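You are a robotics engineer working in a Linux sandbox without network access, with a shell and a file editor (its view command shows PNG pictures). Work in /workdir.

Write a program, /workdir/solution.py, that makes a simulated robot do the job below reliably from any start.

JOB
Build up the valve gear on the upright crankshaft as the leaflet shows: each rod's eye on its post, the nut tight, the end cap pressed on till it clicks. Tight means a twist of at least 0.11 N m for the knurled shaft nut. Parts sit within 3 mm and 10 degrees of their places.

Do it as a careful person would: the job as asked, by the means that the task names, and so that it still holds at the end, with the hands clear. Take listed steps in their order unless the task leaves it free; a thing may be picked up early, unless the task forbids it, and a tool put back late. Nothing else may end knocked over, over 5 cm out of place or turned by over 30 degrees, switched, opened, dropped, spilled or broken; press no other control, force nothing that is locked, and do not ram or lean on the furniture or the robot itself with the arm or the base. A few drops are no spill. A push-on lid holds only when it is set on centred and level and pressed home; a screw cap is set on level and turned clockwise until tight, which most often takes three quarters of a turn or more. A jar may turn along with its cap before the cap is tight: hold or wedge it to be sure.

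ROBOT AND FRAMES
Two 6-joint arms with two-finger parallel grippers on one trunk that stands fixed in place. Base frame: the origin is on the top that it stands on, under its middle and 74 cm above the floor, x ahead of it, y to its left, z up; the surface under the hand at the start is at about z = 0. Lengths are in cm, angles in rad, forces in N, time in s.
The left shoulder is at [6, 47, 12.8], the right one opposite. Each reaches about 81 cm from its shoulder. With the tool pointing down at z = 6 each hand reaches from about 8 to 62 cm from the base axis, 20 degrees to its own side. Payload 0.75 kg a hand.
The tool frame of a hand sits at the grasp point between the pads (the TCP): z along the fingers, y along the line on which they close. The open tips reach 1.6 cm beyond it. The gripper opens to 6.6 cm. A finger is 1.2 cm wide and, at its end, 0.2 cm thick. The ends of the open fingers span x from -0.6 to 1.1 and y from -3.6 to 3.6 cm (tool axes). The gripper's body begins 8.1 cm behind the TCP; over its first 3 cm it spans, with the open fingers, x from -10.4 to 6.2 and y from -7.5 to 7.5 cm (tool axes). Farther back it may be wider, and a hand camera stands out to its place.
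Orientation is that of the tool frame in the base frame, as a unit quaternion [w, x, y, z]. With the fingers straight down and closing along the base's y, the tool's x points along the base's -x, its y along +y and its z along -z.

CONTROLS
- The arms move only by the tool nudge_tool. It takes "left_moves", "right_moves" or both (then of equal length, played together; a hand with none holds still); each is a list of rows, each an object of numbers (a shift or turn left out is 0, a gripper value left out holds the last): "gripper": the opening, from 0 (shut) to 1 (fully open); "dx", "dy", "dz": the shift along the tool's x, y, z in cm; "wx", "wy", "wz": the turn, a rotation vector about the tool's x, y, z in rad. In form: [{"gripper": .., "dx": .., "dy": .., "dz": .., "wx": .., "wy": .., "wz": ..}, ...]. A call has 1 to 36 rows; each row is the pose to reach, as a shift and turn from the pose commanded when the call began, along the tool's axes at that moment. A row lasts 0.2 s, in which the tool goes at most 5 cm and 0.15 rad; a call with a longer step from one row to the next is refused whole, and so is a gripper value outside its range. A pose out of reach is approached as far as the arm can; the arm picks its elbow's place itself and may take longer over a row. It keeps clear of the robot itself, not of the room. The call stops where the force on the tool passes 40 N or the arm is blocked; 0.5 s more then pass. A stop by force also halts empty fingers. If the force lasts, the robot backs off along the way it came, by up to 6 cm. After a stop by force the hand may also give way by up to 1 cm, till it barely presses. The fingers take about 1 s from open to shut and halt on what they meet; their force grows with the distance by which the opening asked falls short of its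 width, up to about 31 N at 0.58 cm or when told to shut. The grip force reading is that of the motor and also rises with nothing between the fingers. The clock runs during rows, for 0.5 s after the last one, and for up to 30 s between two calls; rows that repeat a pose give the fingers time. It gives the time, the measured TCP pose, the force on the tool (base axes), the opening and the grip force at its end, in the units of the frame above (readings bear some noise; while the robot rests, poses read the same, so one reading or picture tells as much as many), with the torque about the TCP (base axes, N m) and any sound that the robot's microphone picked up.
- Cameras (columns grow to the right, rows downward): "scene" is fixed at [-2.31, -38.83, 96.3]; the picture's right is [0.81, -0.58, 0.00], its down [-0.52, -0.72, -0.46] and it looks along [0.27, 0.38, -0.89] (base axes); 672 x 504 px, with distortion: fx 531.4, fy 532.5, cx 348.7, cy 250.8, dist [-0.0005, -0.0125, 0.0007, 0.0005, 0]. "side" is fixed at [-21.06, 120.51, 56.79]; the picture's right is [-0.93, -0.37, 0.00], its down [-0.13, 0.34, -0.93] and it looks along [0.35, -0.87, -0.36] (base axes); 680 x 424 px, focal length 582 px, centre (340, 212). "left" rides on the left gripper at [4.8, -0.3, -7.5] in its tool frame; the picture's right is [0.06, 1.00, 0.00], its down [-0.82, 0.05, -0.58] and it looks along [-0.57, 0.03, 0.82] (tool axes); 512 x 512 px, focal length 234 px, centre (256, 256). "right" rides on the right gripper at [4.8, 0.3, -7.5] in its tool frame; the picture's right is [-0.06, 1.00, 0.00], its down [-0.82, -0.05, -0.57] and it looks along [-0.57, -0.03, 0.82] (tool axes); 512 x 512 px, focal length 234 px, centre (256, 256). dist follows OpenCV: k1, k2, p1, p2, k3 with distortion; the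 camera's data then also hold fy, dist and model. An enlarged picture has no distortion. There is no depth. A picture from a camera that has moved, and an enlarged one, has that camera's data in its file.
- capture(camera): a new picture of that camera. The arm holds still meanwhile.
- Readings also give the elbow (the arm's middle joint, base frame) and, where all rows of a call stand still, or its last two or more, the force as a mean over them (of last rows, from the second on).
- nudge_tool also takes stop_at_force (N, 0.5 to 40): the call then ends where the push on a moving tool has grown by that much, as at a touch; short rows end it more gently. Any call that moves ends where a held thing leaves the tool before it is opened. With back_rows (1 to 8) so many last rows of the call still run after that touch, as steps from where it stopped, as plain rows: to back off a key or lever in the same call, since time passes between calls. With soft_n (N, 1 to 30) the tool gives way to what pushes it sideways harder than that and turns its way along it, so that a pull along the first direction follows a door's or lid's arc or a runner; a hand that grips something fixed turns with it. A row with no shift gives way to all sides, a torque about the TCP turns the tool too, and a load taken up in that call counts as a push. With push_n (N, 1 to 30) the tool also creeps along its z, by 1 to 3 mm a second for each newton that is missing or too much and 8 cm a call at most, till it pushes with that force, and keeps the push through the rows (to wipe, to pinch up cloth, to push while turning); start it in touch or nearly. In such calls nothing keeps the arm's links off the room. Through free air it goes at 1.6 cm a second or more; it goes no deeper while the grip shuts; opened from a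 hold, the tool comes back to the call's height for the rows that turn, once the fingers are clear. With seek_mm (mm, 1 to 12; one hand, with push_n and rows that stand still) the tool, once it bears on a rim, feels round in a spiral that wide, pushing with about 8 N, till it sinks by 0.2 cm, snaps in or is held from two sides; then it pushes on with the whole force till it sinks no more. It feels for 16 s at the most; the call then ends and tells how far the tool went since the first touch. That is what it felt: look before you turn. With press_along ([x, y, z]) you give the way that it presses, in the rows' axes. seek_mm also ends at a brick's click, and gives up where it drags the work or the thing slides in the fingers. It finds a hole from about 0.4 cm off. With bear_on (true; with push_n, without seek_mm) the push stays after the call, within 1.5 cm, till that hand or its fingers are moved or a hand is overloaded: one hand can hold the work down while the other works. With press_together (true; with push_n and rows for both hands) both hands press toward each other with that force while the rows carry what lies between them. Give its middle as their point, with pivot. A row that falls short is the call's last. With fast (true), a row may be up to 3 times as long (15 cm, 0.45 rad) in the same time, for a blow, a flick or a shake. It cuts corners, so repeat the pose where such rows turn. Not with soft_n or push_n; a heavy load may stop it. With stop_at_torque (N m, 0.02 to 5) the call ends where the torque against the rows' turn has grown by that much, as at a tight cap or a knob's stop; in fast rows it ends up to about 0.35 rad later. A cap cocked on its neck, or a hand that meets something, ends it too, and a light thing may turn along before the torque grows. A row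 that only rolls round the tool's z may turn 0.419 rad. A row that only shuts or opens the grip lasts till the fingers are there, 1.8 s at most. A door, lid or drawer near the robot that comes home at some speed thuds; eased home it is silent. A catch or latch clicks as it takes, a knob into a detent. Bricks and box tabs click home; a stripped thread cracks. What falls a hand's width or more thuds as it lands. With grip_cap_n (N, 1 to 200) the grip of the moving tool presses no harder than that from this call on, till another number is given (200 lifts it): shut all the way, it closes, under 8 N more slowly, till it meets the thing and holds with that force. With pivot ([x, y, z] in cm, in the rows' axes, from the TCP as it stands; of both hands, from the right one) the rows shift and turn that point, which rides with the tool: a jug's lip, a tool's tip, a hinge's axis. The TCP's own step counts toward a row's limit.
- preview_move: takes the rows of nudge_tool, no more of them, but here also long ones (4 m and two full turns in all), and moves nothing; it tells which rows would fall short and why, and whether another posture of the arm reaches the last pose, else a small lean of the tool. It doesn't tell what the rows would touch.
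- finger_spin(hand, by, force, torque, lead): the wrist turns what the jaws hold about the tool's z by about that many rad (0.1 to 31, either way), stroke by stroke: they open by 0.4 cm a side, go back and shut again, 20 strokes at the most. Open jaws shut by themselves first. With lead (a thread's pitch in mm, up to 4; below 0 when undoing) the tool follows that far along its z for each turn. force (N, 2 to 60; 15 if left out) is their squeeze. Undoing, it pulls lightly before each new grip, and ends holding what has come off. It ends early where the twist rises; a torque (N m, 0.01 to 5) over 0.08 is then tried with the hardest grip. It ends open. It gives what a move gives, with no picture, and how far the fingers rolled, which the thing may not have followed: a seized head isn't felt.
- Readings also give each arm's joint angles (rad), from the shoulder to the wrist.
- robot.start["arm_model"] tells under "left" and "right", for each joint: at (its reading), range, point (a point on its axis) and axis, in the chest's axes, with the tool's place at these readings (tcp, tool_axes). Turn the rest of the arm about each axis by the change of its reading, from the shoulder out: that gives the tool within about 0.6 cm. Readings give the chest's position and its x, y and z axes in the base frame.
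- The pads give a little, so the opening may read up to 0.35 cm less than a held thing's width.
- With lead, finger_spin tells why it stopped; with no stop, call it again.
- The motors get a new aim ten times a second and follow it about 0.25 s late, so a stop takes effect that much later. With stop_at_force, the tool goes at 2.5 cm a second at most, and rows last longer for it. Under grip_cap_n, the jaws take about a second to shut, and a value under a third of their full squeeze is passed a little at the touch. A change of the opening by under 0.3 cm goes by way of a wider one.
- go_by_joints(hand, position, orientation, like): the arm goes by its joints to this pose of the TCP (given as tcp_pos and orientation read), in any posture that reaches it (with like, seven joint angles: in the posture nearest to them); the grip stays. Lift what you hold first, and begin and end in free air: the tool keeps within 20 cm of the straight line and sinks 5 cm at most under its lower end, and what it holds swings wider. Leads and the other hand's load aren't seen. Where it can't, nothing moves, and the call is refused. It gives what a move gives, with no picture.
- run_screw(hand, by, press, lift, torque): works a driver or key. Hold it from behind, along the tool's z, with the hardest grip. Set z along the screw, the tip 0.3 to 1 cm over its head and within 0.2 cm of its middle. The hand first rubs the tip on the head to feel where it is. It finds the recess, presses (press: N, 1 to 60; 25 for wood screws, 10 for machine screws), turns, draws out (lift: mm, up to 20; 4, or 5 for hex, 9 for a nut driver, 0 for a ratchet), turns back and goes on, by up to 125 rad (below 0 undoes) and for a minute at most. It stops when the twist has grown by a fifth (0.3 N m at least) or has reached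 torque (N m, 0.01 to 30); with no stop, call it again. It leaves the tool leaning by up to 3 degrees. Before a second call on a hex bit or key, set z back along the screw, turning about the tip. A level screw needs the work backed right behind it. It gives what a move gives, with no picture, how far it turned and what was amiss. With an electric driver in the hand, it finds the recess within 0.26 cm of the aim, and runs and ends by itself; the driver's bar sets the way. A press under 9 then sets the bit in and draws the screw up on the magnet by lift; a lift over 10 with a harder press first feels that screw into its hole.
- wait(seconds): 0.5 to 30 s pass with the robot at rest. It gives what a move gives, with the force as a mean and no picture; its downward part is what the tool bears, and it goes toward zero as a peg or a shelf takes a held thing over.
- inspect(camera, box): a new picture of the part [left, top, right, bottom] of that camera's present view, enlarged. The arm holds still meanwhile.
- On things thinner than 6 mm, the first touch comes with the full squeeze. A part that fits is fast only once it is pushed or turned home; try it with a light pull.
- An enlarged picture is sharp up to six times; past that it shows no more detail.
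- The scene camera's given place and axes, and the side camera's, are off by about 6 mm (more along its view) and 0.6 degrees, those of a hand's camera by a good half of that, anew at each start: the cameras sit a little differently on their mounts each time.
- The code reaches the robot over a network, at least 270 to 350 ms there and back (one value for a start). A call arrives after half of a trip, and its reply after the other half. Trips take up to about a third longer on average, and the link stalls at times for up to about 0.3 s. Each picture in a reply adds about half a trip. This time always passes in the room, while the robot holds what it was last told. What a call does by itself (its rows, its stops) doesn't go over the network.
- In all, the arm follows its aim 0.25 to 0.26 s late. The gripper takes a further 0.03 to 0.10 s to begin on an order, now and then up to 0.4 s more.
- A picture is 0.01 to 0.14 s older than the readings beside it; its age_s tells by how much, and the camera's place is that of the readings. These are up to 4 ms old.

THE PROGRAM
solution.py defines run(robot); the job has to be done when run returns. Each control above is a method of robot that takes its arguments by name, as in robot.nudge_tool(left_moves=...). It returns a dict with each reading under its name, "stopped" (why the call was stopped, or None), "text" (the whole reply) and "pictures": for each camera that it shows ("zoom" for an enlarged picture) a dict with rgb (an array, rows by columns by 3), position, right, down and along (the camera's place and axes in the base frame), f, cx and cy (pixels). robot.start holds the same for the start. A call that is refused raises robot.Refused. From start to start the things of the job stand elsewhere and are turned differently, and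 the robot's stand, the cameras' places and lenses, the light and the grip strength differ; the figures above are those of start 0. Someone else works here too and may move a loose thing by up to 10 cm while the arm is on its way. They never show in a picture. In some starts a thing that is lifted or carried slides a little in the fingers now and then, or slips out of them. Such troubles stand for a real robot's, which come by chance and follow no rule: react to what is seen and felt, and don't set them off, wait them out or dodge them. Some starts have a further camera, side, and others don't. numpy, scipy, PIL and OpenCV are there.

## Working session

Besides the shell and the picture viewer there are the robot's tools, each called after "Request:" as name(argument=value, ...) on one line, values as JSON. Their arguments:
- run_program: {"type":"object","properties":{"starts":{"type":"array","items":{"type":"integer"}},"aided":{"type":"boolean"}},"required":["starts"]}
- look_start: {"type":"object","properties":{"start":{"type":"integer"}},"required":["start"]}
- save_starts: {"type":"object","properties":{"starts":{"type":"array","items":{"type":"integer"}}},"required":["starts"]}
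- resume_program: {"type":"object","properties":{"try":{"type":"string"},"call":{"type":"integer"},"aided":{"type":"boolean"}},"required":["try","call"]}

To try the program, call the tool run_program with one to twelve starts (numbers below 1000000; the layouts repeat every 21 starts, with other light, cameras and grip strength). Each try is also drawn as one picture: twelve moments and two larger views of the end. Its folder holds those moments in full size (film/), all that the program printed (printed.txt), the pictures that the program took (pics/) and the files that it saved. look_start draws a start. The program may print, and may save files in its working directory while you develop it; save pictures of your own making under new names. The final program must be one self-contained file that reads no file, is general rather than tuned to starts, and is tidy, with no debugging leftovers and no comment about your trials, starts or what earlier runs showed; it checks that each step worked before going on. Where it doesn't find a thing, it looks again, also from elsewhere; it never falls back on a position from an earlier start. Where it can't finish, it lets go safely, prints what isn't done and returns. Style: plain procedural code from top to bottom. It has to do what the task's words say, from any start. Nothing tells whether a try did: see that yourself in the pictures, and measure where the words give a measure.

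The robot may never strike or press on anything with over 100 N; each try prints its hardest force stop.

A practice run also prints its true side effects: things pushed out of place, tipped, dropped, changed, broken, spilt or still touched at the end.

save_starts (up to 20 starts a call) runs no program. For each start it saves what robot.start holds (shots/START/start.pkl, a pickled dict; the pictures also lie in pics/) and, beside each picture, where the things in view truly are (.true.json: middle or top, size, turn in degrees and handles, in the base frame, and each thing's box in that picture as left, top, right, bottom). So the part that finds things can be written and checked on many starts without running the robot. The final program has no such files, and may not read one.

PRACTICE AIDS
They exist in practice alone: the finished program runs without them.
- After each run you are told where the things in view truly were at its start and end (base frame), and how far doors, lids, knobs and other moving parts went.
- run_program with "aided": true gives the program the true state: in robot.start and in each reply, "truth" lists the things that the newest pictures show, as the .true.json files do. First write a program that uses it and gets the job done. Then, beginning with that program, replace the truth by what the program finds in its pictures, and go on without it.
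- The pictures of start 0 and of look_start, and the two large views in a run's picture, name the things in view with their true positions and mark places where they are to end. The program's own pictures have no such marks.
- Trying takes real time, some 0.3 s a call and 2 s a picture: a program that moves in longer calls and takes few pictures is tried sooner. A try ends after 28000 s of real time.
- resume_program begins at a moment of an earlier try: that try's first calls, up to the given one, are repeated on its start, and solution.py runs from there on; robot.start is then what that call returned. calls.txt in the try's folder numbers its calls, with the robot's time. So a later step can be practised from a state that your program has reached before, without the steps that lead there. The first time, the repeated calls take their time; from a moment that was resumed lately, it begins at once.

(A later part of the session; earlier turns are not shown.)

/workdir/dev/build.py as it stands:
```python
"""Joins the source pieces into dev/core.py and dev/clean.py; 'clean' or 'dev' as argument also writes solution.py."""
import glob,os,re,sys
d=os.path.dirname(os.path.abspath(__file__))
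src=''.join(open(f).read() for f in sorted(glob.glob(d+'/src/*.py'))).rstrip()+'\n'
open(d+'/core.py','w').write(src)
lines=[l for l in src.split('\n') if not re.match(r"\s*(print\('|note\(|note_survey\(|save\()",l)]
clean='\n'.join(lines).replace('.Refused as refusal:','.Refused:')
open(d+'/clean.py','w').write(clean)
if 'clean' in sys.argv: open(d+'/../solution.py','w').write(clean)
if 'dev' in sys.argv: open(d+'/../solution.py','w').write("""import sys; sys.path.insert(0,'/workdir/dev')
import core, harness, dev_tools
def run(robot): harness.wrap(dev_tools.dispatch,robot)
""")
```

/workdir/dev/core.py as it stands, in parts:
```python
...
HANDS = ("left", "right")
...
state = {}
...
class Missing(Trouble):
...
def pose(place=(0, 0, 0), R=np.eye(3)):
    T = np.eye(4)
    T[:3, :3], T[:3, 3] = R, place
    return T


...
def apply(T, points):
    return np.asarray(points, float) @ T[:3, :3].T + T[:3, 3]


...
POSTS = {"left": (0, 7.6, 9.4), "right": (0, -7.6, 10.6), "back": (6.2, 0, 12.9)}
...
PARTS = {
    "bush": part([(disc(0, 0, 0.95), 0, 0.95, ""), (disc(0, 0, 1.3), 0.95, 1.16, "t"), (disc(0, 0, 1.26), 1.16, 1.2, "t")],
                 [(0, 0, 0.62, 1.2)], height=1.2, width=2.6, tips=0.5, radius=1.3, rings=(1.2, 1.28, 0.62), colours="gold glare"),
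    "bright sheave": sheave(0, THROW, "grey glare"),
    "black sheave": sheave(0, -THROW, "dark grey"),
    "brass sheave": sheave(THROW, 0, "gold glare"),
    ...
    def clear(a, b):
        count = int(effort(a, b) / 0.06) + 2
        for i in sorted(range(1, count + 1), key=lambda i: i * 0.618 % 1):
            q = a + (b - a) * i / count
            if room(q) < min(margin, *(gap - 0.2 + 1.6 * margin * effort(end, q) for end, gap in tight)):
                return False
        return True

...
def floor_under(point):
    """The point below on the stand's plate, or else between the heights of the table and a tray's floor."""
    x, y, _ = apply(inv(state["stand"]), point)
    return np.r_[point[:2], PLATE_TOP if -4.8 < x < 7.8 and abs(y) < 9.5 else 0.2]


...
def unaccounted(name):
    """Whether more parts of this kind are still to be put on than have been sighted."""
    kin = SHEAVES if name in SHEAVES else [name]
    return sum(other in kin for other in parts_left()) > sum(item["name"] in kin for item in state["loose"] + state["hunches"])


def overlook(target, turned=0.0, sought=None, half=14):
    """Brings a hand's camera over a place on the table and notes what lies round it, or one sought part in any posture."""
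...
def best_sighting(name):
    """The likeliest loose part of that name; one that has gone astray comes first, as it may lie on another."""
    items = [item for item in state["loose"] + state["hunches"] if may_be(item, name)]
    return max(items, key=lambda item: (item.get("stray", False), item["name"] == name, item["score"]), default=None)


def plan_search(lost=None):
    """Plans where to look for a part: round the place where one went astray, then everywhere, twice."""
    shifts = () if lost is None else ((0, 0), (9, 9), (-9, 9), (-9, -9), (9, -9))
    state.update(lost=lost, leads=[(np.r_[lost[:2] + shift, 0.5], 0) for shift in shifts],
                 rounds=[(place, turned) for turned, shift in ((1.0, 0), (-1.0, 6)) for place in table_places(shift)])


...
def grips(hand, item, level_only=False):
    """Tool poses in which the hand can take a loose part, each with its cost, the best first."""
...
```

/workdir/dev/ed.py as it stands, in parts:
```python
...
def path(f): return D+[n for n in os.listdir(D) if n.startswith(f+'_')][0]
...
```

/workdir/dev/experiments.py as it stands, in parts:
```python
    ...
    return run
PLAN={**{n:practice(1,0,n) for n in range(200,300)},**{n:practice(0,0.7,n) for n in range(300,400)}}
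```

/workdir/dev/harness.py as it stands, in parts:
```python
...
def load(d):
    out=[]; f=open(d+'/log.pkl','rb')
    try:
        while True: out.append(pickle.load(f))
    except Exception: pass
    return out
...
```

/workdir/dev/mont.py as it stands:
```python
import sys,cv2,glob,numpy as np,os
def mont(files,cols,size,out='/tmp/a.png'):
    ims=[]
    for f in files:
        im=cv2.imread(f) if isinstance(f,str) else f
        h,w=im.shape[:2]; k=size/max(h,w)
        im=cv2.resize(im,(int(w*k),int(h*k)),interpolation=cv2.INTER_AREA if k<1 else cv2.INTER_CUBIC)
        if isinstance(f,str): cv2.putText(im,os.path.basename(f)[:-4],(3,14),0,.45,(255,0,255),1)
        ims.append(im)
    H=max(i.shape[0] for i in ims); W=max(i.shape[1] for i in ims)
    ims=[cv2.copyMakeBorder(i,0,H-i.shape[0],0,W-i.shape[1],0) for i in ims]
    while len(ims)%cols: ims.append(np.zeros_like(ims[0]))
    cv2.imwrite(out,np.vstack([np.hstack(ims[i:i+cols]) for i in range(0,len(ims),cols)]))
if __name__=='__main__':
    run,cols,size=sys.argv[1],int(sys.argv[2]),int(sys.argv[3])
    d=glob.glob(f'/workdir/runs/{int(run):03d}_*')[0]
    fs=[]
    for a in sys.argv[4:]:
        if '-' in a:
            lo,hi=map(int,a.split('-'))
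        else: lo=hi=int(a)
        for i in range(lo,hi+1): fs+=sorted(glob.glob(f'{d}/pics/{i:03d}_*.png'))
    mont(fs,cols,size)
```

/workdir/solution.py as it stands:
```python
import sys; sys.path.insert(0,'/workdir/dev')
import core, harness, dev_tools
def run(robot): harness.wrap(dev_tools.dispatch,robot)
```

```bash
cd /workdir; cat > /tmp/r2.py <<'EOF'
import sys; sys.path.insert(0,'/workdir/dev')
from dv import *
import harness, core, dev_tools
for run in sys.argv[2:]:
    d,_=pickle.load(open(f'/workdir/runs/{run}/state_step0.pkl','rb')); state.clear(); state.update(d); state.update(loose=[],clutter=np.zeros((0,2)),shunned=[]); print(run,state['stand'][:3,3])
    name=sys.argv[1]
    for x in np.arange(11,-9,-2.0):
        row=''
        for y in np.arange(12,-13,-2.0):
            p=floor_under(apply(state['stand'],(x,y,0)))
            if np.hypot(x,y)<2+PARTS[name]['radius'] or any(np.hypot(x-a,y-b)<0.55+PARTS[name]['radius'] for a,b,_ in POSTS.values()): row+=' # '; continue
            it=dict(name=name,pose=pose(p),sure=True)
            row+=' '+(''.join(h[0] for h in HANDS if any(True for _ in islice(grips(h,it),1))) or '--').ljust(2)
        print('%3d'%x,row,flush=True)
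EOF
(timeout 560 python3 /tmp/r2.py bush 021_start210 > /tmp/o1.txt &); timeout 560 python3 /tmp/r2.py bush 020_start12; sleep 20; cat /tmp/o1.txt
```

```text
020_start12 [29.584  9.56   0.   ]
 11  l  l  l  l  l  l  lr lr lr lr lr lr lr
  9  l  l  l  l  l  l  l  lr lr lr lr lr lr
  7  l  l  l  l  l  l  #  r  lr lr lr lr lr
  5  l  l  l  l  l  -- #  -- r  r  lr lr lr
  3  l  l  l  l  l  -- #  -- r  -- lr lr lr
  1  l  l  #  -- -- #  #  #  -- -- #  lr lr
 -1  l  l  #  -- -- #  #  #  -- -- #  lr lr
 -3  l  l  l  lr l  -- #  lr lr lr lr lr lr
 -5  lr lr lr lr lr lr lr lr lr lr lr lr lr
 -7  lr lr lr lr lr lr lr lr lr lr lr lr lr
021_start210 [28.603  9.536  0.   ]
 11  l  l  l  l  l  l  lr lr lr lr lr lr lr
  9  l  l  l  l  l  l  l  lr lr lr lr lr lr
  7  l  l  l  l  l  l  #  lr lr lr lr lr lr
  5  l  l  l  l  l  -- #  -- lr lr lr lr lr
  3  l  l  l  l  l  -- #  -- r  -- lr lr lr
  1  l  l  #  -- -- #  #  #  -- -- #  lr lr
 -1  l  l  #  -- -- #  #  #  -- -- #  lr lr
 -3  l  l  l  lr l  l  #  lr lr lr lr lr lr
 -5  lr lr lr lr lr lr lr lr lr lr lr lr lr
 -7  lr lr lr lr lr lr lr lr lr lr lr lr lr
```

```bash
cd /workdir; for r in runs/020_* runs/017_* runs/021_*; do echo $r $(stat -c '%w|%y' $r/out.txt | sed -E 's/\.[0-9]+ \+0000//g; s/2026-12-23 //g') $(tail -1 $r/printed.txt); done
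```

```text
runs/020_start11 18:02:45|18:37:00 wall 2058 cpu 116
runs/020_start12 18:03:06|18:35:07 wall 1923 cpu 89
runs/020_start13 18:03:06|18:33:43 wall 1840 cpu 80
runs/020_start15 18:02:46|18:33:55 wall 1875 cpu 91
runs/020_start16 18:02:46|18:34:44 wall 1921 cpu 86
runs/020_start17 18:03:04|18:32:13 wall 1750 cpu 81
runs/020_start19 18:03:28|18:34:31 wall 1866 cpu 81
runs/020_start20 18:03:10|18:33:31 wall 1824 cpu 75
runs/020_start6 18:02:46|18:35:08 wall 1944 cpu 98
runs/020_start9 18:03:25|18:44:55 wall 2493 cpu 120
runs/017_start11 16:38:42|16:39:59 wall 80 cpu 12
runs/017_start12 16:39:45|16:40:59 wall 76 cpu 12
runs/017_start13 16:39:13|16:40:28 wall 77 cpu 12
runs/017_start15 16:38:43|16:39:54 wall 72 cpu 12
runs/017_start16 16:38:42|16:40:03 wall 84 cpu 13
runs/017_start17 16:39:13|16:40:27 wall 78 cpu 12
runs/017_start19 16:39:42|16:40:55 wall 76 cpu 12
runs/017_start20 16:39:46|16:40:56 wall 73 cpu 11
runs/017_start24 16:39:43|16:40:56 wall 76 cpu 12
runs/017_start4 16:38:43|16:40:03 wall 83 cpu 12
runs/017_start6 16:39:10|16:40:25 wall 77 cpu 12
runs/017_start9 16:39:08|16:40:22 wall 76 cpu 12
runs/021_start210 19:56:25|20:23:49 wall 1650 cpu 351
runs/021_start22 19:56:24|20:34:29 wall 2288 cpu 251
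```

```bash
cd /workdir; sed -i 's/practice(1,0,n)/practice(0.6,0,n)/; s/practice(0,0.7,n)/practice(0,0.55,n)/' dev/experiments.py; python3 dev/build.py dev; du -sh runs; df -h /workdir | tail -1; cat > /tmp/sm.py <<'EOF'
import sys; sys.path.insert(0,'/workdir/dev')
from dv import *
import core, dev_tools, harness
core.note_survey=lambda *a:0; core.note=lambda *a,**k:0
run='/workdir/runs/021_start210'
def surveys():
    f=open(run+'/surveys.pkl','rb')
    try:
        while True: yield pickle.load(f)
    except EOFError: return
S={s['n']:s for s in surveys() if s['n'] in (86,168,294,334,340)}
for n,step,name in ((86,0,'bush'),(168,1,'bright sheave'),(294,3,'black sheave'),(334,3,'black sheave'),(340,3,'black sheave')):
    d,_=pickle.load(open(run+f'/state_step{step}.pkl','rb')); state.clear(); state.update(d); s=S[n]; state['robot']=None
    state['loose']=[i for i in state['loose'] if i['name']!=name] if step!=1 else [i for i in state['loose'] if norm(i['pose'][:2,3]-[43.3,6])>2]
    before=list(state['loose'])
    core.make_way=core.grip=lambda *a,**k:0; core.photograph=lambda *a:dict(s['pic']); core.camera_pose=lambda h,q=None:s['cam']
    def tr(h,q): state[h]['q']=s['q']; state[h]['width']=6.6
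    core.travel=tr; plan_search(s['target']); print(n,unaccounted(name))
    overlook(s['target'],0,name)
    print([(i['name'],round(float(i['score']),2),i['stray'],i['pose'][:2,3].round()) for i in state['loose']+state['hunches'] if i.get('stray')],unaccounted(name),(best_sighting(name) or {}).get('score'))
EOF
timeout 300 python3 /tmp/sm.py | grep -v ^hunch
```

```text
2.8G	runs
/dev/vda        252G  4.7G   77G   6% /
86 True
[('bush', 0.36, True, array([24., 20.]))] False 0.36074987
168 True
[('bright sheave', 0.24, True, array([38.,  5.]))] False 0.23795395
294 True
[('bronze rod', 0.8, True, array([26., 27.]))] True None
334 True
[('bronze rod', 0.63, True, array([20., 17.])), ('black sheave', 0.56, True, array([18., 34.]))] False 0.5607070562872649
340 True
[('bronze rod', 0.71, True, array([20., 17.]))] True None
```

Request:
run_program(starts=[211,212,213,214,215,216,217,301,302,303,304,43], aided=true)

```text
start 211: the program ran to its end; ended at 1497 s after 812 calls; force stops 0; side effects: none; picture: runs/022_start211/film.png
truly, at the start (base frame, cm): bronze bearing bush middle [53.9, 15.4, 0.6], turned 16.0 degrees; bright eccentric sheave middle [15.1, 24.7, 0.6], turned -87.0 degrees; bronze strap rod middle [31.7, 21.6, 0.9], turned -25.0 degrees; black eccentric sheave middle [47.8, 9.7, 0.6], turned -19.0 degrees; bronze strap rod middle [35.0, 33.7, 0.9], turned -90.0 degrees; flanged steel collar middle [14.6, -33.2, 0.6], turned -149.0 degrees; brass pump sheave middle [28.7, -11.7, 1.0], turned 71.0 degrees; green pump rod middle [42.0, 34.4, 0.9], turned -90.0 degrees; flanged steel collar middle [44.4, 2.3, 0.6], turned -114.0 degrees; solid flywheel middle [42.2, -39.5, 0.7], turned -123.0 degrees; black drive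 coupling middle [43.6, -12.4, 0.9], turned -72.0 degrees; knurled shaft nut middle [18.6, -2.5, 0.6], turned -101.0 degrees; domed end cap middle [48.5, -15.8, 0.8], turned -169.0 degrees; crankshaft stand middle [30.5, 4.5, 9.8], turned -90.0 degrees; shallow grey tray middle [35.0, -21.5, 0.7], turned -90.0 degrees; shallow red tray middle [35.0, 30.5, 0.7], turned -90.0 degrees
truly, at the end (base frame, cm): bronze bearing bush middle [29.0, 4.5, 8.6], turned 59.0 degrees; bright eccentric sheave middle [29.0, 4.9, 9.8], turned -91.0 degrees; bronze strap rod middle [29.0, 8.0, 9.9], turned 90.0 degrees; bronze strap rod middle [29.0, 1.1, 11.1], turned -90.0 degrees; flanged steel collar middle [29.0, 4.5, 14.5], turned -70.0 degrees; brass pump sheave middle [29.4, 4.5, 13.3], turned -91.0 degrees; green pump rod middle [31.7, 4.5, 13.4], turned 0.0 degrees; solid flywheel middle [29.0, 4.5, 15.7], turned -90.0 degrees; black drive coupling middle [29.0, 4.5, 16.9], turned -90.0 degrees; knurled shaft nut middle [29.0, 4.5, 18.1], turned -101.0 degrees; domed end cap middle [29.0, 4.5, 19.7], turned -126.0 degrees; shallow red tray middle [35.0, 30.5, 0.7], turned -90.0 degrees; yellow duster middle [56.2, 37.5, 1.9], its own corners [[65.4, 43.7, 1.5], [64.6, 33.0, 0.3], [45.4, 31.5, 0.6], [60.3, 47.5, 1.5]], 30% lying open; blue sock middle [40.0, 52.0, 0.3], its own corners (two of the hem, then the upper outer ends) [[21.9, 56.3, 0.6], [39.3, 43.5, 0.2], [59.4, 53.4, 0.3], [55.6, 60.0, 0.6]], the middle of its top edge [37.2, 53.1, 0.2], 100% lying open; shallow grey tray middle [35.0, -21.5, 0.7], turned -90.0 degrees; valve gear leaflet middle [62.1, -16.1, 13.3], turned -92.0 degrees
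wall 2699 cpu 138

start 212: the program ran to its end; ended at 1831 s after 822 calls; force stops 0; side effects: gear astern was dropped, not set down; gear pump was dropped, not set down; gear wheel was dropped, not set down; gear astern rod was dropped, not set down; picture: runs/022_start212/film.png
truly, at the start (base frame, cm): bronze bearing bush middle [19.1, 12.9, 0.6], turned 67.0 degrees; bright eccentric sheave middle [42.9, 0.3, 0.6], turned -156.0 degrees; bronze strap rod middle [43.2, 14.7, 0.5], turned -84.0 degrees; black eccentric sheave middle [26.8, 27.0, 1.0], turned 142.0 degrees; bronze strap rod middle [29.7, 37.8, 0.9], turned 23.0 degrees; flanged steel collar middle [28.9, -16.8, 1.0], turned -149.0 degrees; brass pump sheave middle [34.8, -23.8, 1.0], turned 117.0 degrees; green pump rod middle [42.1, 37.6, 0.9], turned -90.0 degrees; flanged steel collar middle [43.9, -24.7, 1.0], turned -69.0 degrees; solid flywheel middle [18.7, 3.8, 0.7], turned -98.0 degrees; black drive coupling middle [36.7, -35.1, 0.5], turned -62.0 degrees; knurled shaft nut middle [11.6, -8.5, 0.6], turned -97.0 degrees; domed end cap middle [17.2, -4.5, 0.8], turned -74.0 degrees; shallow grey tray middle [35.0, -16.5, 0.7], turned -90.0 degrees; crankshaft stand middle [30.5, 9.5, 9.8], turned -90.0 degrees; valve gear leaflet middle [61.1, -12.5, 13.3], turned -89.0 degrees
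truly, at the end (base frame, cm): bronze bearing bush middle [29.0, 9.5, 8.6], turned -65.0 degrees; bright eccentric sheave middle [29.0, 9.9, 9.8], turned -87.0 degrees; bronze strap rod middle [29.0, 6.1, 11.1], turned -90.0 degrees; black eccentric sheave middle [29.0, 9.1, 11.0], turned -90.0 degrees; bronze strap rod middle [29.0, 12.9, 9.9], turned 90.0 degrees; flanged steel collar middle [29.0, 9.5, 14.5], turned -176.0 degrees; brass pump sheave middle [29.4, 9.5, 13.3], turned -90.0 degrees; green pump rod middle [31.8, 9.5, 13.4], turned 0.0 degrees; flanged steel collar middle [29.0, 9.5, 12.2], turned -19.0 degrees; solid flywheel middle [29.0, 9.5, 15.7], turned -90.0 degrees; black drive coupling middle [29.0, 9.5, 16.9], turned -90.0 degrees; knurled shaft nut middle [4.4, -2.5, 0.6], turned 143.0 degrees; domed end cap middle [17.5, -5.2, 0.8], turned -90.0 degrees; shallow red tray middle [35.1, 33.8, 0.8], turned -90.0 degrees; yellow duster middle [56.2, 42.4, 1.9], its own corners [[65.4, 48.7, 1.5], [64.7, 38.0, 0.3], [45.4, 36.5, 0.7], [60.3, 52.5, 1.5]], 31% lying open; blue sock middle [40.0, 56.9, 0.3], its own corners (two of the hem, then the upper outer ends) [[21.9, 61.3, 0.6], [39.4, 48.5, 0.2], [59.4, 58.4, 0.3], [55.7, 65.0, 0.6]], the middle of its top edge [37.2, 58.1, 0.2], 100% lying open
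wall 2934 cpu 462

start 213: the program ran to its end; ended at 5046 s after 2242 calls; force stops 0; side effects: gear ahead was dropped, not set down; gear astern was dropped, not set down; gear astern rod was dropped, not set down; picture: runs/022_start213/film.png
truly, at the start (base frame, cm): bronze bearing bush middle [48.0, 16.0, 0.6], turned 158.0 degrees; bright eccentric sheave middle [26.3, 40.9, 1.0], turned -152.0 degrees; bronze strap rod middle [18.5, 27.5, 0.5], turned 172.0 degrees; black eccentric sheave middle [45.8, 7.6, 0.6], turned -36.0 degrees; bronze strap rod middle [35.0, 38.7, 0.9], turned -90.0 degrees; flanged steel collar middle [18.5, 1.1, 0.6], turned -107.0 degrees; brass pump sheave middle [30.0, -30.3, 0.6], turned 105.0 degrees; green pump rod middle [42.0, 39.4, 0.9], turned -90.0 degrees; flanged steel collar middle [46.7, 0.7, 0.6], turned 103.0 degrees; solid flywheel middle [14.8, -19.9, 0.7], turned 0.0 degrees; black drive coupling middle [48.2, -17.1, 0.5], turned -174.0 degrees; knurled shaft nut middle [25.0, -23.6, 1.0], turned 57.0 degrees; domed end cap middle [25.8, -7.0, 1.2], turned -90.0 degrees; crankshaft stand middle [30.5, 9.5, 9.8], turned -90.0 degrees; shallow grey tray middle [35.0, -16.5, 0.7], turned -90.0 degrees; valve gear leaflet middle [61.0, -9.5, 13.3], turned -90.0 degrees
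truly, at the end (base frame, cm): bronze bearing bush middle [29.0, 9.5, 8.6], turned -175.0 degrees; bright eccentric sheave middle [29.0, 9.9, 9.8], turned -90.0 degrees; bronze strap rod middle [18.5, 27.5, 0.5], turned 172.0 degrees; black eccentric sheave middle [6.6, -3.2, 0.6], turned -121.0 degrees; bronze strap rod middle [29.0, 12.9, 9.9], turned 90.0 degrees; flanged steel collar middle [18.5, 1.1, 0.6], turned -107.0 degrees; brass pump sheave middle [30.0, -30.3, 0.6], turned 105.0 degrees; green pump rod middle [42.0, 39.4, 0.9], turned -90.0 degrees; flanged steel collar middle [46.7, 0.7, 0.6], turned 103.0 degrees; solid flywheel middle [14.8, -19.9, 0.7], turned 0.0 degrees; black drive coupling middle [48.2, -17.1, 0.5], turned -174.0 degrees; knurled shaft nut middle [25.0, -23.6, 1.0], turned 57.0 degrees; domed end cap middle [25.8, -7.0, 1.2], turned -90.0 degrees; shallow red tray middle [35.1, 35.5, 0.7], turned -90.0 degrees; yellow duster middle [56.2, 42.5, 1.9], its own corners [[65.4, 48.7, 1.5], [64.6, 38.0, 0.3], [45.5, 36.5, 0.5], [60.3, 52.5, 1.5]], 30% lying open; blue sock middle [40.0, 57.0, 0.3], its own corners (two of the hem, then the upper outer ends) [[21.9, 61.3, 0.6], [39.3, 48.5, 0.2], [59.4, 58.4, 0.3], [55.6, 65.0, 0.6]], the middle of its top edge [37.2, 58.1, 0.2], 100% lying open
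wall 6650 cpu 1152

start 214: the program ran to its end; ended at 1037 s after 549 calls; force stops 1, the hardest at 46 N; side effects: none; picture: runs/022_start214/film.png
truly, at the start (base frame, cm): bronze bearing bush middle [20.4, 33.0, 0.6], turned -95.0 degrees; bright eccentric sheave middle [18.9, 14.9, 0.6], turned -32.0 degrees; bronze strap rod middle [28.0, 28.7, 0.9], turned -90.0 degrees; black eccentric sheave middle [48.4, 15.9, 0.6], turned 18.0 degrees; bronze strap rod middle [35.0, 28.7, 0.9], turned -90.0 degrees; flanged steel collar middle [31.7, -20.0, 1.0], turned -63.0 degrees; brass pump sheave middle [20.1, -17.6, 0.6], turned -63.0 degrees; green pump rod middle [42.0, 29.4, 0.9], turned -90.0 degrees; flanged steel collar middle [31.9, -28.4, 1.0], turned 26.0 degrees; solid flywheel middle [20.5, -29.6, 0.7], turned 119.0 degrees; black drive coupling middle [43.9, -5.7, 0.5], turned -120.0 degrees; knurled shaft nut middle [42.6, -11.3, 0.6], turned 68.0 degrees; domed end cap middle [13.3, -14.4, 0.8], turned -123.0 degrees; shallow grey tray middle [35.1, -26.5, 0.7], turned -90.0 degrees; crankshaft stand middle [30.5, -0.5, 9.8], turned -90.0 degrees; shallow red tray middle [35.0, 25.5, 0.7], turned -90.0 degrees
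truly, at the end (base frame, cm): bronze bearing bush middle [29.0, -0.5, 8.6], turned -174.0 degrees; bright eccentric sheave middle [29.0, -0.1, 9.8], turned -92.0 degrees; bronze strap rod middle [29.0, 3.0, 9.9], turned 90.0 degrees; black eccentric sheave middle [29.0, -0.9, 11.0], turned -89.0 degrees; bronze strap rod middle [29.0, -3.9, 11.1], turned -90.0 degrees; flanged steel collar middle [29.0, -0.5, 12.2], turned 97.0 degrees; brass pump sheave middle [29.4, -0.5, 13.3], turned -89.0 degrees; green pump rod middle [31.7, -0.5, 13.4], turned 0.0 degrees; flanged steel collar middle [29.7, -10.7, 1.6], turned 37.0 degrees; solid flywheel middle [20.5, -29.6, 0.7], turned 119.0 degrees; black drive coupling middle [43.9, -5.7, 0.5], turned -120.0 degrees; knurled shaft nut middle [42.6, -11.3, 0.6], turned 68.0 degrees; domed end cap middle [13.3, -14.4, 0.8], turned -123.0 degrees; blue sock middle [40.0, 46.9, 0.3], its own corners (two of the hem, then the upper outer ends) [[21.9, 51.3, 0.6], [39.4, 38.5, 0.2], [59.4, 48.4, 0.3], [55.7, 55.0, 0.6]], the middle of its top edge [37.2, 48.1, 0.2], 100% lying open; shallow grey tray middle [35.1, -26.5, 0.7], turned -90.0 degrees; shallow red tray middle [35.0, 25.5, 0.7], turned -90.0 degrees
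wall 1686 cpu 111

start 215: the program ran to its end; ended at 665 s after 368 calls; force stops 0; side effects: none; picture: runs/022_start215/film.png
truly, at the start (base frame, cm): bronze bearing bush middle [42.7, 19.6, 0.6], turned 87.0 degrees; bright eccentric sheave middle [56.3, 20.1, 0.6], turned 88.0 degrees; bronze strap rod middle [27.8, 34.9, 0.9], turned 80.0 degrees; black eccentric sheave middle [18.0, 24.6, 0.6], turned 141.0 degrees; bronze strap rod middle [35.0, 38.7, 0.9], turned -90.0 degrees; flanged steel collar middle [17.2, -21.3, 0.6], turned -116.0 degrees; brass pump sheave middle [46.3, 5.6, 0.6], turned 74.0 degrees; green pump rod middle [42.0, 39.4, 0.9], turned -90.0 degrees; flanged steel collar middle [36.9, -30.7, 0.6], turned -76.0 degrees; solid flywheel middle [44.8, 13.5, 0.7], turned 174.0 degrees; black drive coupling middle [43.4, -19.5, 0.9], turned -11.0 degrees; knurled shaft nut middle [18.7, -35.4, 0.6], turned 1.0 degrees; domed end cap middle [25.4, -21.8, 1.2], turned -160.0 degrees; crankshaft stand middle [30.5, 9.5, 9.8], turned -90.0 degrees; shallow red tray middle [35.0, 35.5, 0.7], turned -90.0 degrees; shallow grey tray middle [35.0, -16.5, 0.7], turned -90.0 degrees
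truly, at the end (base frame, cm): bronze bearing bush middle [29.0, 9.5, 8.6], turned 78.0 degrees; bright eccentric sheave middle [29.0, 9.9, 9.8], turned -91.0 degrees; bronze strap rod middle [29.0, 12.9, 9.9], turned 90.0 degrees; black eccentric sheave middle [29.0, 9.1, 11.0], turned -93.0 degrees; bronze strap rod middle [28.6, 24.4, 1.5], turned -56.0 degrees; flanged steel collar middle [17.2, -21.3, 0.6], turned -116.0 degrees; brass pump sheave middle [46.3, 5.6, 0.6], turned 74.0 degrees; green pump rod middle [42.2, 39.2, 0.9], turned -90.0 degrees; flanged steel collar middle [36.9, -30.7, 0.6], turned -76.0 degrees; solid flywheel middle [44.8, 13.5, 0.7], turned 174.0 degrees; black drive coupling middle [43.4, -19.5, 0.9], turned -11.0 degrees; knurled shaft nut middle [18.7, -35.4, 0.6], turned 1.0 degrees; domed end cap middle [25.4, -21.8, 1.2], turned -160.0 degrees; shallow red tray middle [35.2, 35.3, 0.7], turned -90.0 degrees; yellow duster middle [56.2, 42.4, 1.9], its own corners [[65.4, 48.7, 1.5], [64.7, 38.0, 0.3], [45.5, 36.4, 0.5], [60.3, 52.5, 1.5]], 30% lying open; blue sock middle [40.0, 56.9, 0.3], its own corners (two of the hem, then the upper outer ends) [[21.9, 61.3, 0.6], [39.4, 48.5, 0.2], [59.4, 58.4, 0.3], [55.7, 65.0, 0.6]], the middle of its top edge [37.2, 58.1, 0.2], 100% lying open
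wall 1027 cpu 70

start 216: the program ran to its end; ended at 1340 s after 666 calls; force stops 1, the hardest at 40 N; side effects: none; picture: runs/022_start216/film.png
truly, at the start (base frame, cm): bronze bearing bush middle [20.7, 32.9, 0.6], turned -97.0 degrees; bright eccentric sheave middle [30.5, 22.6, 1.0], turned -15.0 degrees; bronze strap rod middle [45.5, 4.6, 0.5], turned -113.0 degrees; black eccentric sheave middle [19.0, 26.6, 0.6], turned 92.0 degrees; bronze strap rod middle [15.3, 14.5, 0.5], turned -101.0 degrees; flanged steel collar middle [32.5, -18.0, 1.0], turned 2.0 degrees; brass pump sheave middle [18.6, 1.1, 0.6], turned -176.0 degrees; green pump rod middle [37.8, 36.7, 0.9], turned -131.0 degrees; flanged steel collar middle [42.5, -39.3, 0.6], turned -104.0 degrees; solid flywheel middle [11.5, -28.2, 0.7], turned 19.0 degrees; black drive coupling middle [28.0, -23.8, 0.9], turned -91.0 degrees; knurled shaft nut middle [40.6, -4.9, 0.6], turned 40.0 degrees; domed end cap middle [38.7, -27.1, 1.2], turned 75.0 degrees; crankshaft stand middle [30.5, 4.5, 9.8], turned -90.0 degrees; shallow grey tray middle [35.0, -21.5, 0.7], turned -90.0 degrees; shallow red tray middle [35.0, 30.5, 0.7], turned -90.0 degrees
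truly, at the end (base frame, cm): bronze bearing bush middle [33.1, -6.6, 8.6], turned -119.0 degrees; bright eccentric sheave middle [8.3, 2.0, 0.6], turned -127.0 degrees; bronze strap rod middle [45.5, 4.6, 0.5], turned -113.0 degrees; black eccentric sheave middle [19.0, 26.6, 0.6], turned 92.0 degrees; bronze strap rod middle [15.3, 14.5, 0.5], turned -101.0 degrees; flanged steel collar middle [36.5, -25.4, 1.0], turned 3.0 degrees; brass pump sheave middle [18.6, 1.1, 0.6], turned -176.0 degrees; green pump rod middle [37.8, 36.7, 0.9], turned -131.0 degrees; flanged steel collar middle [43.0, -43.0, 0.6], turned -134.0 degrees; solid flywheel middle [11.5, -28.2, 0.7], turned 19.0 degrees; black drive coupling middle [32.0, -31.2, 0.9], turned -90.0 degrees; knurled shaft nut middle [42.4, -5.5, 0.6], turned 110.0 degrees; domed end cap middle [42.9, -34.4, 1.2], turned 77.0 degrees; shallow grey tray middle [39.2, -29.1, 0.7], turned -89.0 degrees; crankshaft stand middle [34.4, -5.9, 9.8], turned -65.0 degrees; valve gear leaflet middle [61.9, -14.2, 13.3], turned -88.0 degrees
wall 1968 cpu 195

start 217: the program ran to its end; ended at 1156 s after 631 calls; force stops 0; side effects: none; picture: runs/022_start217/film.png
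truly, at the start (base frame, cm): bronze bearing bush middle [15.2, 5.2, 0.6], turned 35.0 degrees; bright eccentric sheave middle [45.3, 11.4, 0.6], turned -48.0 degrees; bronze strap rod middle [12.4, 15.9, 0.5], turned -171.0 degrees; black eccentric sheave middle [38.3, 27.4, 1.0], turned 85.0 degrees; bronze strap rod middle [29.6, 36.4, 0.9], turned -110.0 degrees; flanged steel collar middle [35.5, -11.4, 1.0], turned 145.0 degrees; brass pump sheave middle [45.2, 1.5, 0.6], turned -148.0 degrees; green pump rod middle [42.0, 39.4, 0.9], turned -90.0 degrees; flanged steel collar middle [42.5, -33.3, 0.6], turned -110.0 degrees; solid flywheel middle [29.4, -25.3, 1.1], turned -7.0 degrees; black drive coupling middle [25.9, -33.2, 0.5], turned -138.0 degrees; knurled shaft nut middle [12.4, -2.1, 0.6], turned 135.0 degrees; domed end cap middle [39.3, -23.2, 1.2], turned 151.0 degrees; crankshaft stand middle [30.5, 9.5, 9.8], turned -90.0 degrees; shallow grey tray middle [35.0, -16.5, 0.7], turned -90.0 degrees; shallow red tray middle [35.0, 35.5, 0.7], turned -90.0 degrees
truly, at the end (base frame, cm): bronze bearing bush middle [29.0, 9.5, 8.6], turned 54.0 degrees; bright eccentric sheave middle [29.0, 9.9, 9.8], turned -87.0 degrees; bronze strap rod middle [29.0, 6.1, 11.1], turned -90.0 degrees; black eccentric sheave middle [29.0, 9.1, 11.0], turned -90.0 degrees; bronze strap rod middle [29.0, 12.9, 9.9], turned 90.0 degrees; flanged steel collar middle [29.0, 9.5, 14.5], turned -139.0 degrees; brass pump sheave middle [29.4, 9.5, 13.3], turned -92.0 degrees; green pump rod middle [31.7, 9.4, 13.4], turned 0.0 degrees; flanged steel collar middle [29.0, 9.5, 12.2], turned -114.0 degrees; solid flywheel middle [29.0, 9.5, 15.7], turned -91.0 degrees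; black drive coupling middle [29.0, 9.5, 16.9], turned -90.0 degrees; knurled shaft nut middle [29.0, 9.5, 18.1], turned 144.0 degrees; domed end cap middle [29.0, 9.5, 19.7], turned -177.0 degrees; shallow red tray middle [35.1, 35.5, 0.7], turned -90.0 degrees; yellow duster middle [56.2, 42.4, 1.9], its own corners [[65.4, 48.7, 1.5], [64.7, 38.0, 0.3], [45.5, 36.4, 0.6], [60.3, 52.4, 1.5]], 30% lying open; blue sock middle [40.0, 56.9, 0.3], its own corners (two of the hem, then the upper outer ends) [[21.9, 61.3, 0.6], [39.4, 48.5, 0.2], [59.4, 58.4, 0.3], [55.7, 65.0, 0.6]], the middle of its top edge [37.2, 58.1, 0.2], 100% lying open
wall 2181 cpu 80

start 301: the program ran to its end; ended at 910 s after 403 calls; force stops 0; side effects: none; picture: runs/022_start301/film.png
truly, at the start (base frame, cm): bronze bearing bush middle [15.2, 5.2, 0.6], turned 35.0 degrees; bright eccentric sheave middle [45.3, 11.4, 0.6], turned -48.0 degrees; bronze strap rod middle [12.4, 15.9, 0.5], turned -171.0 degrees; black eccentric sheave middle [38.3, 27.4, 1.0], turned 85.0 degrees; bronze strap rod middle [29.5, 36.4, 0.9], turned -110.0 degrees; flanged steel collar middle [35.5, -11.4, 1.0], turned 145.0 degrees; brass pump sheave middle [45.2, 1.6, 0.6], turned -148.0 degrees; green pump rod middle [42.0, 39.4, 0.9], turned -90.0 degrees; flanged steel collar middle [42.5, -33.3, 0.6], turned -110.0 degrees; solid flywheel middle [29.4, -25.3, 1.1], turned -7.0 degrees; black drive coupling middle [25.9, -33.2, 0.5], turned -138.0 degrees; knurled shaft nut middle [12.4, -2.1, 0.6], turned 135.0 degrees; domed end cap middle [39.3, -23.2, 1.2], turned 151.0 degrees; crankshaft stand middle [30.5, 9.5, 9.8], turned -90.0 degrees; shallow grey tray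 middle [35.0, -16.5, 0.7], turned -90.0 degrees; shallow red tray middle [35.0, 35.5, 0.7], turned -90.0 degrees
truly, at the end (base frame, cm): bronze bearing bush middle [29.0, 9.5, 8.6], turned 58.0 degrees; bright eccentric sheave middle [29.0, 9.9, 9.8], turned -89.0 degrees; bronze strap rod middle [12.4, 15.9, 0.5], turned -171.0 degrees; black eccentric sheave middle [28.9, 9.0, 17.3], turned -90.0 degrees; bronze strap rod middle [29.0, 13.0, 9.9], turned 90.0 degrees; flanged steel collar middle [35.5, -11.4, 1.0], turned 145.0 degrees; brass pump sheave middle [45.2, 1.6, 0.6], turned -148.0 degrees; green pump rod middle [42.0, 39.4, 0.9], turned -90.0 degrees; flanged steel collar middle [42.5, -33.3, 0.6], turned -110.0 degrees; solid flywheel middle [29.4, -25.3, 1.1], turned -7.0 degrees; black drive coupling middle [25.9, -33.2, 0.5], turned -138.0 degrees; knurled shaft nut middle [12.4, -2.1, 0.6], turned 135.0 degrees; domed end cap middle [39.3, -23.2, 1.2], turned 151.0 degrees; shallow red tray middle [35.0, 35.5, 0.7], turned -90.0 degrees; yellow duster middle [56.2, 42.5, 1.9], its own corners [[65.4, 48.7, 1.5], [64.6, 38.0, 0.3], [45.4, 36.5, 0.5], [60.3, 52.5, 1.5]], 30% lying open; blue sock middle [40.0, 57.0, 0.3], its own corners (two of the hem, then the upper outer ends) [[21.9, 61.3, 0.6], [39.3, 48.5, 0.2], [59.4, 58.4, 0.3], [55.6, 65.0, 0.6]], the middle of its top edge [37.2, 58.1, 0.2], 100% lying open
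wall 1448 cpu 261

start 302: the program ran to its end; ended at 536 s after 197 calls; force stops 0; side effects: none; picture: runs/022_start302/film.png
truly, at the start (base frame, cm): bronze bearing bush middle [42.2, 8.5, 0.6], turned -108.0 degrees; bright eccentric sheave middle [14.4, 30.4, 0.6], turned -15.0 degrees; bronze strap rod middle [18.7, 15.8, 0.5], turned 99.0 degrees; black eccentric sheave middle [55.3, 20.8, 0.6], turned -90.0 degrees; bronze strap rod middle [44.2, 16.6, 0.5], turned -92.0 degrees; flanged steel collar middle [35.1, -19.6, 1.0], turned 170.0 degrees; brass pump sheave middle [20.2, -4.1, 0.6], turned 179.0 degrees; green pump rod middle [39.4, 38.2, 0.9], turned 61.0 degrees; flanged steel collar middle [28.0, -16.7, 1.0], turned -97.0 degrees; solid flywheel middle [31.4, -32.0, 0.7], turned 65.0 degrees; black drive coupling middle [46.0, 1.4, 0.5], turned 119.0 degrees; knurled shaft nut middle [41.4, -23.7, 1.0], turned 119.0 degrees; domed end cap middle [13.7, -6.8, 0.8], turned -80.0 degrees; crankshaft stand middle [30.5, 9.5, 9.8], turned -90.0 degrees; shallow grey tray middle [36.1, -16.2, 0.7], turned -87.0 degrees; shallow red tray middle [35.0, 35.5, 0.7], turned -90.0 degrees
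truly, at the end (base frame, cm): bronze bearing bush middle [29.0, 9.5, 8.6], turned -111.0 degrees; bright eccentric sheave middle [31.4, 14.6, 2.0], turned 13.0 degrees; bronze strap rod middle [18.7, 15.8, 0.5], turned 99.0 degrees; black eccentric sheave middle [55.3, 20.8, 0.6], turned -90.0 degrees; bronze strap rod middle [44.2, 16.6, 0.5], turned -92.0 degrees; flanged steel collar middle [35.1, -19.6, 1.0], turned 170.0 degrees; brass pump sheave middle [20.2, -4.1, 0.6], turned 179.0 degrees; green pump rod middle [39.4, 38.2, 0.9], turned 61.0 degrees; flanged steel collar middle [28.0, -16.7, 1.0], turned -97.0 degrees; solid flywheel middle [31.4, -32.0, 0.7], turned 65.0 degrees; black drive coupling middle [46.0, 1.4, 0.5], turned 119.0 degrees; knurled shaft nut middle [41.4, -23.7, 1.0], turned 119.0 degrees; domed end cap middle [13.7, -6.8, 0.8], turned -80.0 degrees; shallow red tray middle [35.0, 35.5, 0.7], turned -90.0 degrees; yellow duster middle [56.2, 42.4, 1.9], its own corners [[65.4, 48.7, 1.5], [64.7, 38.0, 0.3], [45.4, 36.5, 0.6], [60.3, 52.4, 1.5]], 30% lying open; blue sock middle [40.0, 56.9, 0.3], its own corners (two of the hem, then the upper outer ends) [[21.9, 61.3, 0.6], [39.4, 48.5, 0.2], [59.4, 58.4, 0.3], [55.7, 65.0, 0.6]], the middle of its top edge [37.2, 58.1, 0.2], 100% lying open
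wall 930 cpu 231

start 303: the program ran to its end; ended at 432 s after 161 calls; force stops 0; side effects: none; picture: runs/022_start303/film.png
truly, at the start (base frame, cm): bronze bearing bush middle [19.6, 22.8, 0.6], turned 132.0 degrees; bright eccentric sheave middle [8.4, 34.3, 0.6], turned -97.0 degrees; bronze strap rod middle [28.0, 38.7, 0.9], turned -90.0 degrees; black eccentric sheave middle [55.3, 15.6, 0.6], turned -175.0 degrees; bronze strap rod middle [35.0, 38.7, 0.9], turned -90.0 degrees; flanged steel collar middle [17.9, 8.2, 0.6], turned -51.0 degrees; brass pump sheave middle [47.7, 2.9, 0.6], turned 15.0 degrees; green pump rod middle [42.0, 39.4, 0.9], turned -90.0 degrees; flanged steel collar middle [45.4, 15.2, 0.6], turned -40.0 degrees; solid flywheel middle [41.6, -12.7, 1.1], turned 92.0 degrees; black drive coupling middle [11.3, -2.0, 0.5], turned -180.0 degrees; knurled shaft nut middle [34.8, -12.6, 1.0], turned -155.0 degrees; domed end cap middle [9.6, -23.2, 0.8], turned 63.0 degrees; crankshaft stand middle [30.5, 9.5, 9.8], turned -90.0 degrees; shallow grey tray middle [35.0, -16.5, 0.7], turned -90.0 degrees; shallow red tray middle [35.0, 35.5, 0.7], turned -90.0 degrees
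truly, at the end (base frame, cm): bronze bearing bush middle [29.0, 9.5, 8.6], turned -177.0 degrees; bright eccentric sheave middle [8.4, 34.3, 0.6], turned -97.0 degrees; bronze strap rod middle [28.0, 38.7, 0.9], turned -90.0 degrees; black eccentric sheave middle [55.3, 15.6, 0.6], turned -175.0 degrees; bronze strap rod middle [35.0, 38.7, 0.9], turned -90.0 degrees; flanged steel collar middle [17.9, 8.2, 0.6], turned -51.0 degrees; brass pump sheave middle [47.7, 2.9, 0.6], turned 15.0 degrees; green pump rod middle [42.0, 39.4, 0.9], turned -90.0 degrees; flanged steel collar middle [45.4, 15.2, 0.6], turned -40.0 degrees; solid flywheel middle [41.6, -12.7, 1.1], turned 92.0 degrees; black drive coupling middle [11.3, -2.0, 0.5], turned -180.0 degrees; knurled shaft nut middle [34.8, -12.6, 1.0], turned -155.0 degrees; domed end cap middle [9.6, -23.2, 0.8], turned 63.0 degrees; shallow red tray middle [35.0, 35.5, 0.7], turned -90.0 degrees; yellow duster middle [56.2, 42.4, 1.9], its own corners [[65.4, 48.7, 1.5], [64.7, 38.0, 0.3], [45.4, 36.5, 0.5], [60.3, 52.4, 1.5]], 30% lying open; blue sock middle [40.0, 56.9, 0.3], its own corners (two of the hem, then the upper outer ends) [[21.9, 61.3, 0.6], [39.4, 48.5, 0.2], [59.4, 58.4, 0.3], [55.7, 65.0, 0.6]], the middle of its top edge [37.2, 58.1, 0.2], 100% lying open
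wall 733 cpu 185

start 304: the program ran to its end; ended at 854 s after 371 calls; force stops 0; side effects: none; picture: runs/022_start304/film.png
truly, at the start (base frame, cm): bronze bearing bush middle [39.7, 23.6, 1.0], turned -35.0 degrees; bright eccentric sheave middle [42.4, 13.6, 1.1], turned 6.0 degrees; bronze strap rod middle [34.3, 14.9, 0.9], turned 57.0 degrees; black eccentric sheave middle [37.3, 5.8, 1.0], turned -40.0 degrees; bronze strap rod middle [13.0, 5.8, 0.5], turned -68.0 degrees; flanged steel collar middle [39.6, -30.3, 1.0], turned -92.0 degrees; brass pump sheave middle [19.0, -5.6, 0.6], turned -66.0 degrees; green pump rod middle [14.4, 22.0, 0.5], turned 157.0 degrees; flanged steel collar middle [34.2, -30.7, 1.0], turned 91.0 degrees; solid flywheel middle [7.5, -23.6, 0.7], turned -36.0 degrees; black drive coupling middle [44.9, -12.3, 0.5], turned 96.0 degrees; knurled shaft nut middle [41.6, -36.1, 1.0], turned -153.0 degrees; domed end cap middle [20.5, -21.1, 0.8], turned 82.0 degrees; shallow red tray middle [35.0, 15.5, 0.7], turned -90.0 degrees; crankshaft stand middle [30.5, -10.5, 9.8], turned -90.0 degrees; yellow duster middle [56.2, 22.5, 1.9], its own corners [[65.4, 28.7, 1.5], [64.7, 18.0, 0.3], [45.4, 16.5, 0.5], [60.3, 32.5, 1.5]], 30% lying open
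truly, at the end (base frame, cm): bronze bearing bush middle [29.0, -10.5, 8.6], turned 89.0 degrees; bright eccentric sheave middle [29.0, -10.1, 9.8], turned -92.0 degrees; bronze strap rod middle [34.3, 14.9, 0.9], turned 57.0 degrees; black eccentric sheave middle [29.0, -10.9, 11.0], turned -91.0 degrees; bronze strap rod middle [29.0, -7.1, 9.9], turned 90.0 degrees; flanged steel collar middle [39.6, -30.3, 1.0], turned -92.0 degrees; brass pump sheave middle [19.0, -5.6, 0.6], turned -66.0 degrees; green pump rod middle [14.4, 22.0, 0.5], turned 157.0 degrees; flanged steel collar middle [34.2, -30.7, 1.0], turned 91.0 degrees; solid flywheel middle [7.5, -23.6, 0.7], turned -36.0 degrees; black drive coupling middle [44.9, -12.3, 0.5], turned 96.0 degrees; knurled shaft nut middle [41.6, -36.1, 1.0], turned -153.0 degrees; domed end cap middle [20.5, -21.1, 0.8], turned 82.0 degrees; blue sock middle [40.0, 37.0, 0.3], its own corners (two of the hem, then the upper outer ends) [[21.9, 41.3, 0.6], [39.4, 28.5, 0.2], [59.4, 38.4, 0.3], [55.6, 45.0, 0.6]], the middle of its top edge [37.2, 38.1, 0.2], 100% lying open; shallow grey tray middle [35.3, -37.5, 0.7], turned -88.0 degrees; valve gear leaflet middle [60.2, -27.8, 13.3], turned -85.0 degrees
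wall 1409 cpu 255

start 43: the program ran to its end; ended at 1124 s after 594 calls; force stops 0; side effects: none; picture: runs/022_start43/film.png
truly, at the start (base frame, cm): bronze bearing bush middle [53.9, 15.4, 0.6], turned 16.0 degrees; bright eccentric sheave middle [15.1, 24.7, 0.6], turned -87.0 degrees; bronze strap rod middle [31.7, 21.6, 0.9], turned -25.0 degrees; black eccentric sheave middle [47.8, 9.7, 0.6], turned -19.0 degrees; bronze strap rod middle [35.0, 33.7, 0.9], turned -90.0 degrees; flanged steel collar middle [14.6, -33.2, 0.6], turned -149.0 degrees; brass pump sheave middle [28.7, -11.7, 1.0], turned 71.0 degrees; green pump rod middle [42.0, 34.4, 0.9], turned -90.0 degrees; flanged steel collar middle [44.4, 2.3, 0.6], turned -114.0 degrees; solid flywheel middle [42.2, -39.5, 0.7], turned -123.0 degrees; black drive coupling middle [43.6, -12.4, 0.9], turned -72.0 degrees; knurled shaft nut middle [18.6, -2.5, 0.6], turned -101.0 degrees; domed end cap middle [48.5, -15.8, 0.8], turned -169.0 degrees; crankshaft stand middle [30.5, 4.5, 9.8], turned -90.0 degrees; shallow grey tray middle [35.0, -21.5, 0.7], turned -90.0 degrees; shallow red tray middle [35.0, 30.5, 0.7], turned -90.0 degrees
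truly, at the end (base frame, cm): bronze bearing bush middle [29.0, 4.5, 8.6], turned 30.0 degrees; bright eccentric sheave middle [29.0, 4.9, 9.8], turned -89.0 degrees; bronze strap rod middle [29.0, 7.9, 9.9], turned 90.0 degrees; black eccentric sheave middle [29.0, 4.1, 11.0], turned -90.0 degrees; bronze strap rod middle [29.0, 1.0, 11.1], turned -90.0 degrees; flanged steel collar middle [29.0, 4.5, 14.5], turned -38.0 degrees; brass pump sheave middle [29.4, 4.5, 13.3], turned -90.0 degrees; green pump rod middle [31.7, 4.4, 13.4], turned 0.0 degrees; flanged steel collar middle [29.0, 4.5, 12.2], turned 76.0 degrees; solid flywheel middle [29.0, 4.5, 15.7], turned -90.0 degrees; black drive coupling middle [29.0, 4.5, 16.9], turned -90.0 degrees; knurled shaft nut middle [29.0, 4.5, 18.1], turned 4.0 degrees; domed end cap middle [29.0, 4.5, 19.7], turned 123.0 degrees; shallow red tray middle [35.0, 30.5, 0.7], turned -90.0 degrees; yellow duster middle [56.2, 37.5, 1.9], its own corners [[65.4, 43.7, 1.5], [64.6, 33.0, 0.3], [45.4, 31.5, 0.6], [60.3, 47.5, 1.5]], 30% lying open; blue sock middle [40.0, 52.0, 0.3], its own corners (two of the hem, then the upper outer ends) [[21.9, 56.3, 0.6], [39.3, 43.5, 0.2], [59.4, 53.4, 0.3], [55.6, 60.0, 0.6]], the middle of its top edge [37.2, 53.1, 0.2], 100% lying open
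wall 2190 cpu 90
```

```bash
cd /workdir; for s in 43 211 212 213 214 215 216 217 301 302 303 304; do echo "=== $s: drops $(grep -c DROP runs/022_start$s/out.txt) done $(grep -c '] DONE' runs/022_start$s/out.txt)"; grep -E "Not done|Traceback" runs/022_start$s/out.txt | cut -c1-130; done
```

```text
=== 43: drops 0 done 13
=== 211: drops 6 done 13
=== 212: drops 8 done 11
[821] Not done, because the nut is not found within reach: nut, cap.
=== 213: drops 3 done 3
[2240] Not done, because the black sheave cannot be brought within reach: black sheave, bronze rod, collar, brass sheave, green ro
=== 214: drops 5 done 8
[546] Not done, because a fingertip lands on something beside the collar: collar, flywheel, coupling, nut, cap.
=== 215: drops 2 done 4
[366] Not done, because a fingertip lands on something beside the bronze rod: bronze rod, collar, brass sheave, green rod, collar,
=== 216: drops 1 done 1
[661] Not done, because row 1 steps farther than a row can; nothing moved: bright sheave, bronze rod, black sheave, bronze rod, co
=== 217: drops 1 done 13
=== 301: drops 3 done 3
[402] Not done, because the black sheave is not found within reach: black sheave, bronze rod, collar, brass sheave, green rod, col
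=== 302: drops 1 done 1
[196] Not done, because the bright sheave is not found within reach: bright sheave, bronze rod, black sheave, bronze rod, collar, 
=== 303: drops 1 done 0
[160] Not done, because the bush is not found within reach: bush, bright sheave, bronze rod, black sheave, bronze rod, collar, bra
=== 304: drops 4 done 3
[369] Not done, because the black sheave is not found within reach: black sheave, bronze rod, collar, brass sheave, green rod, col
```

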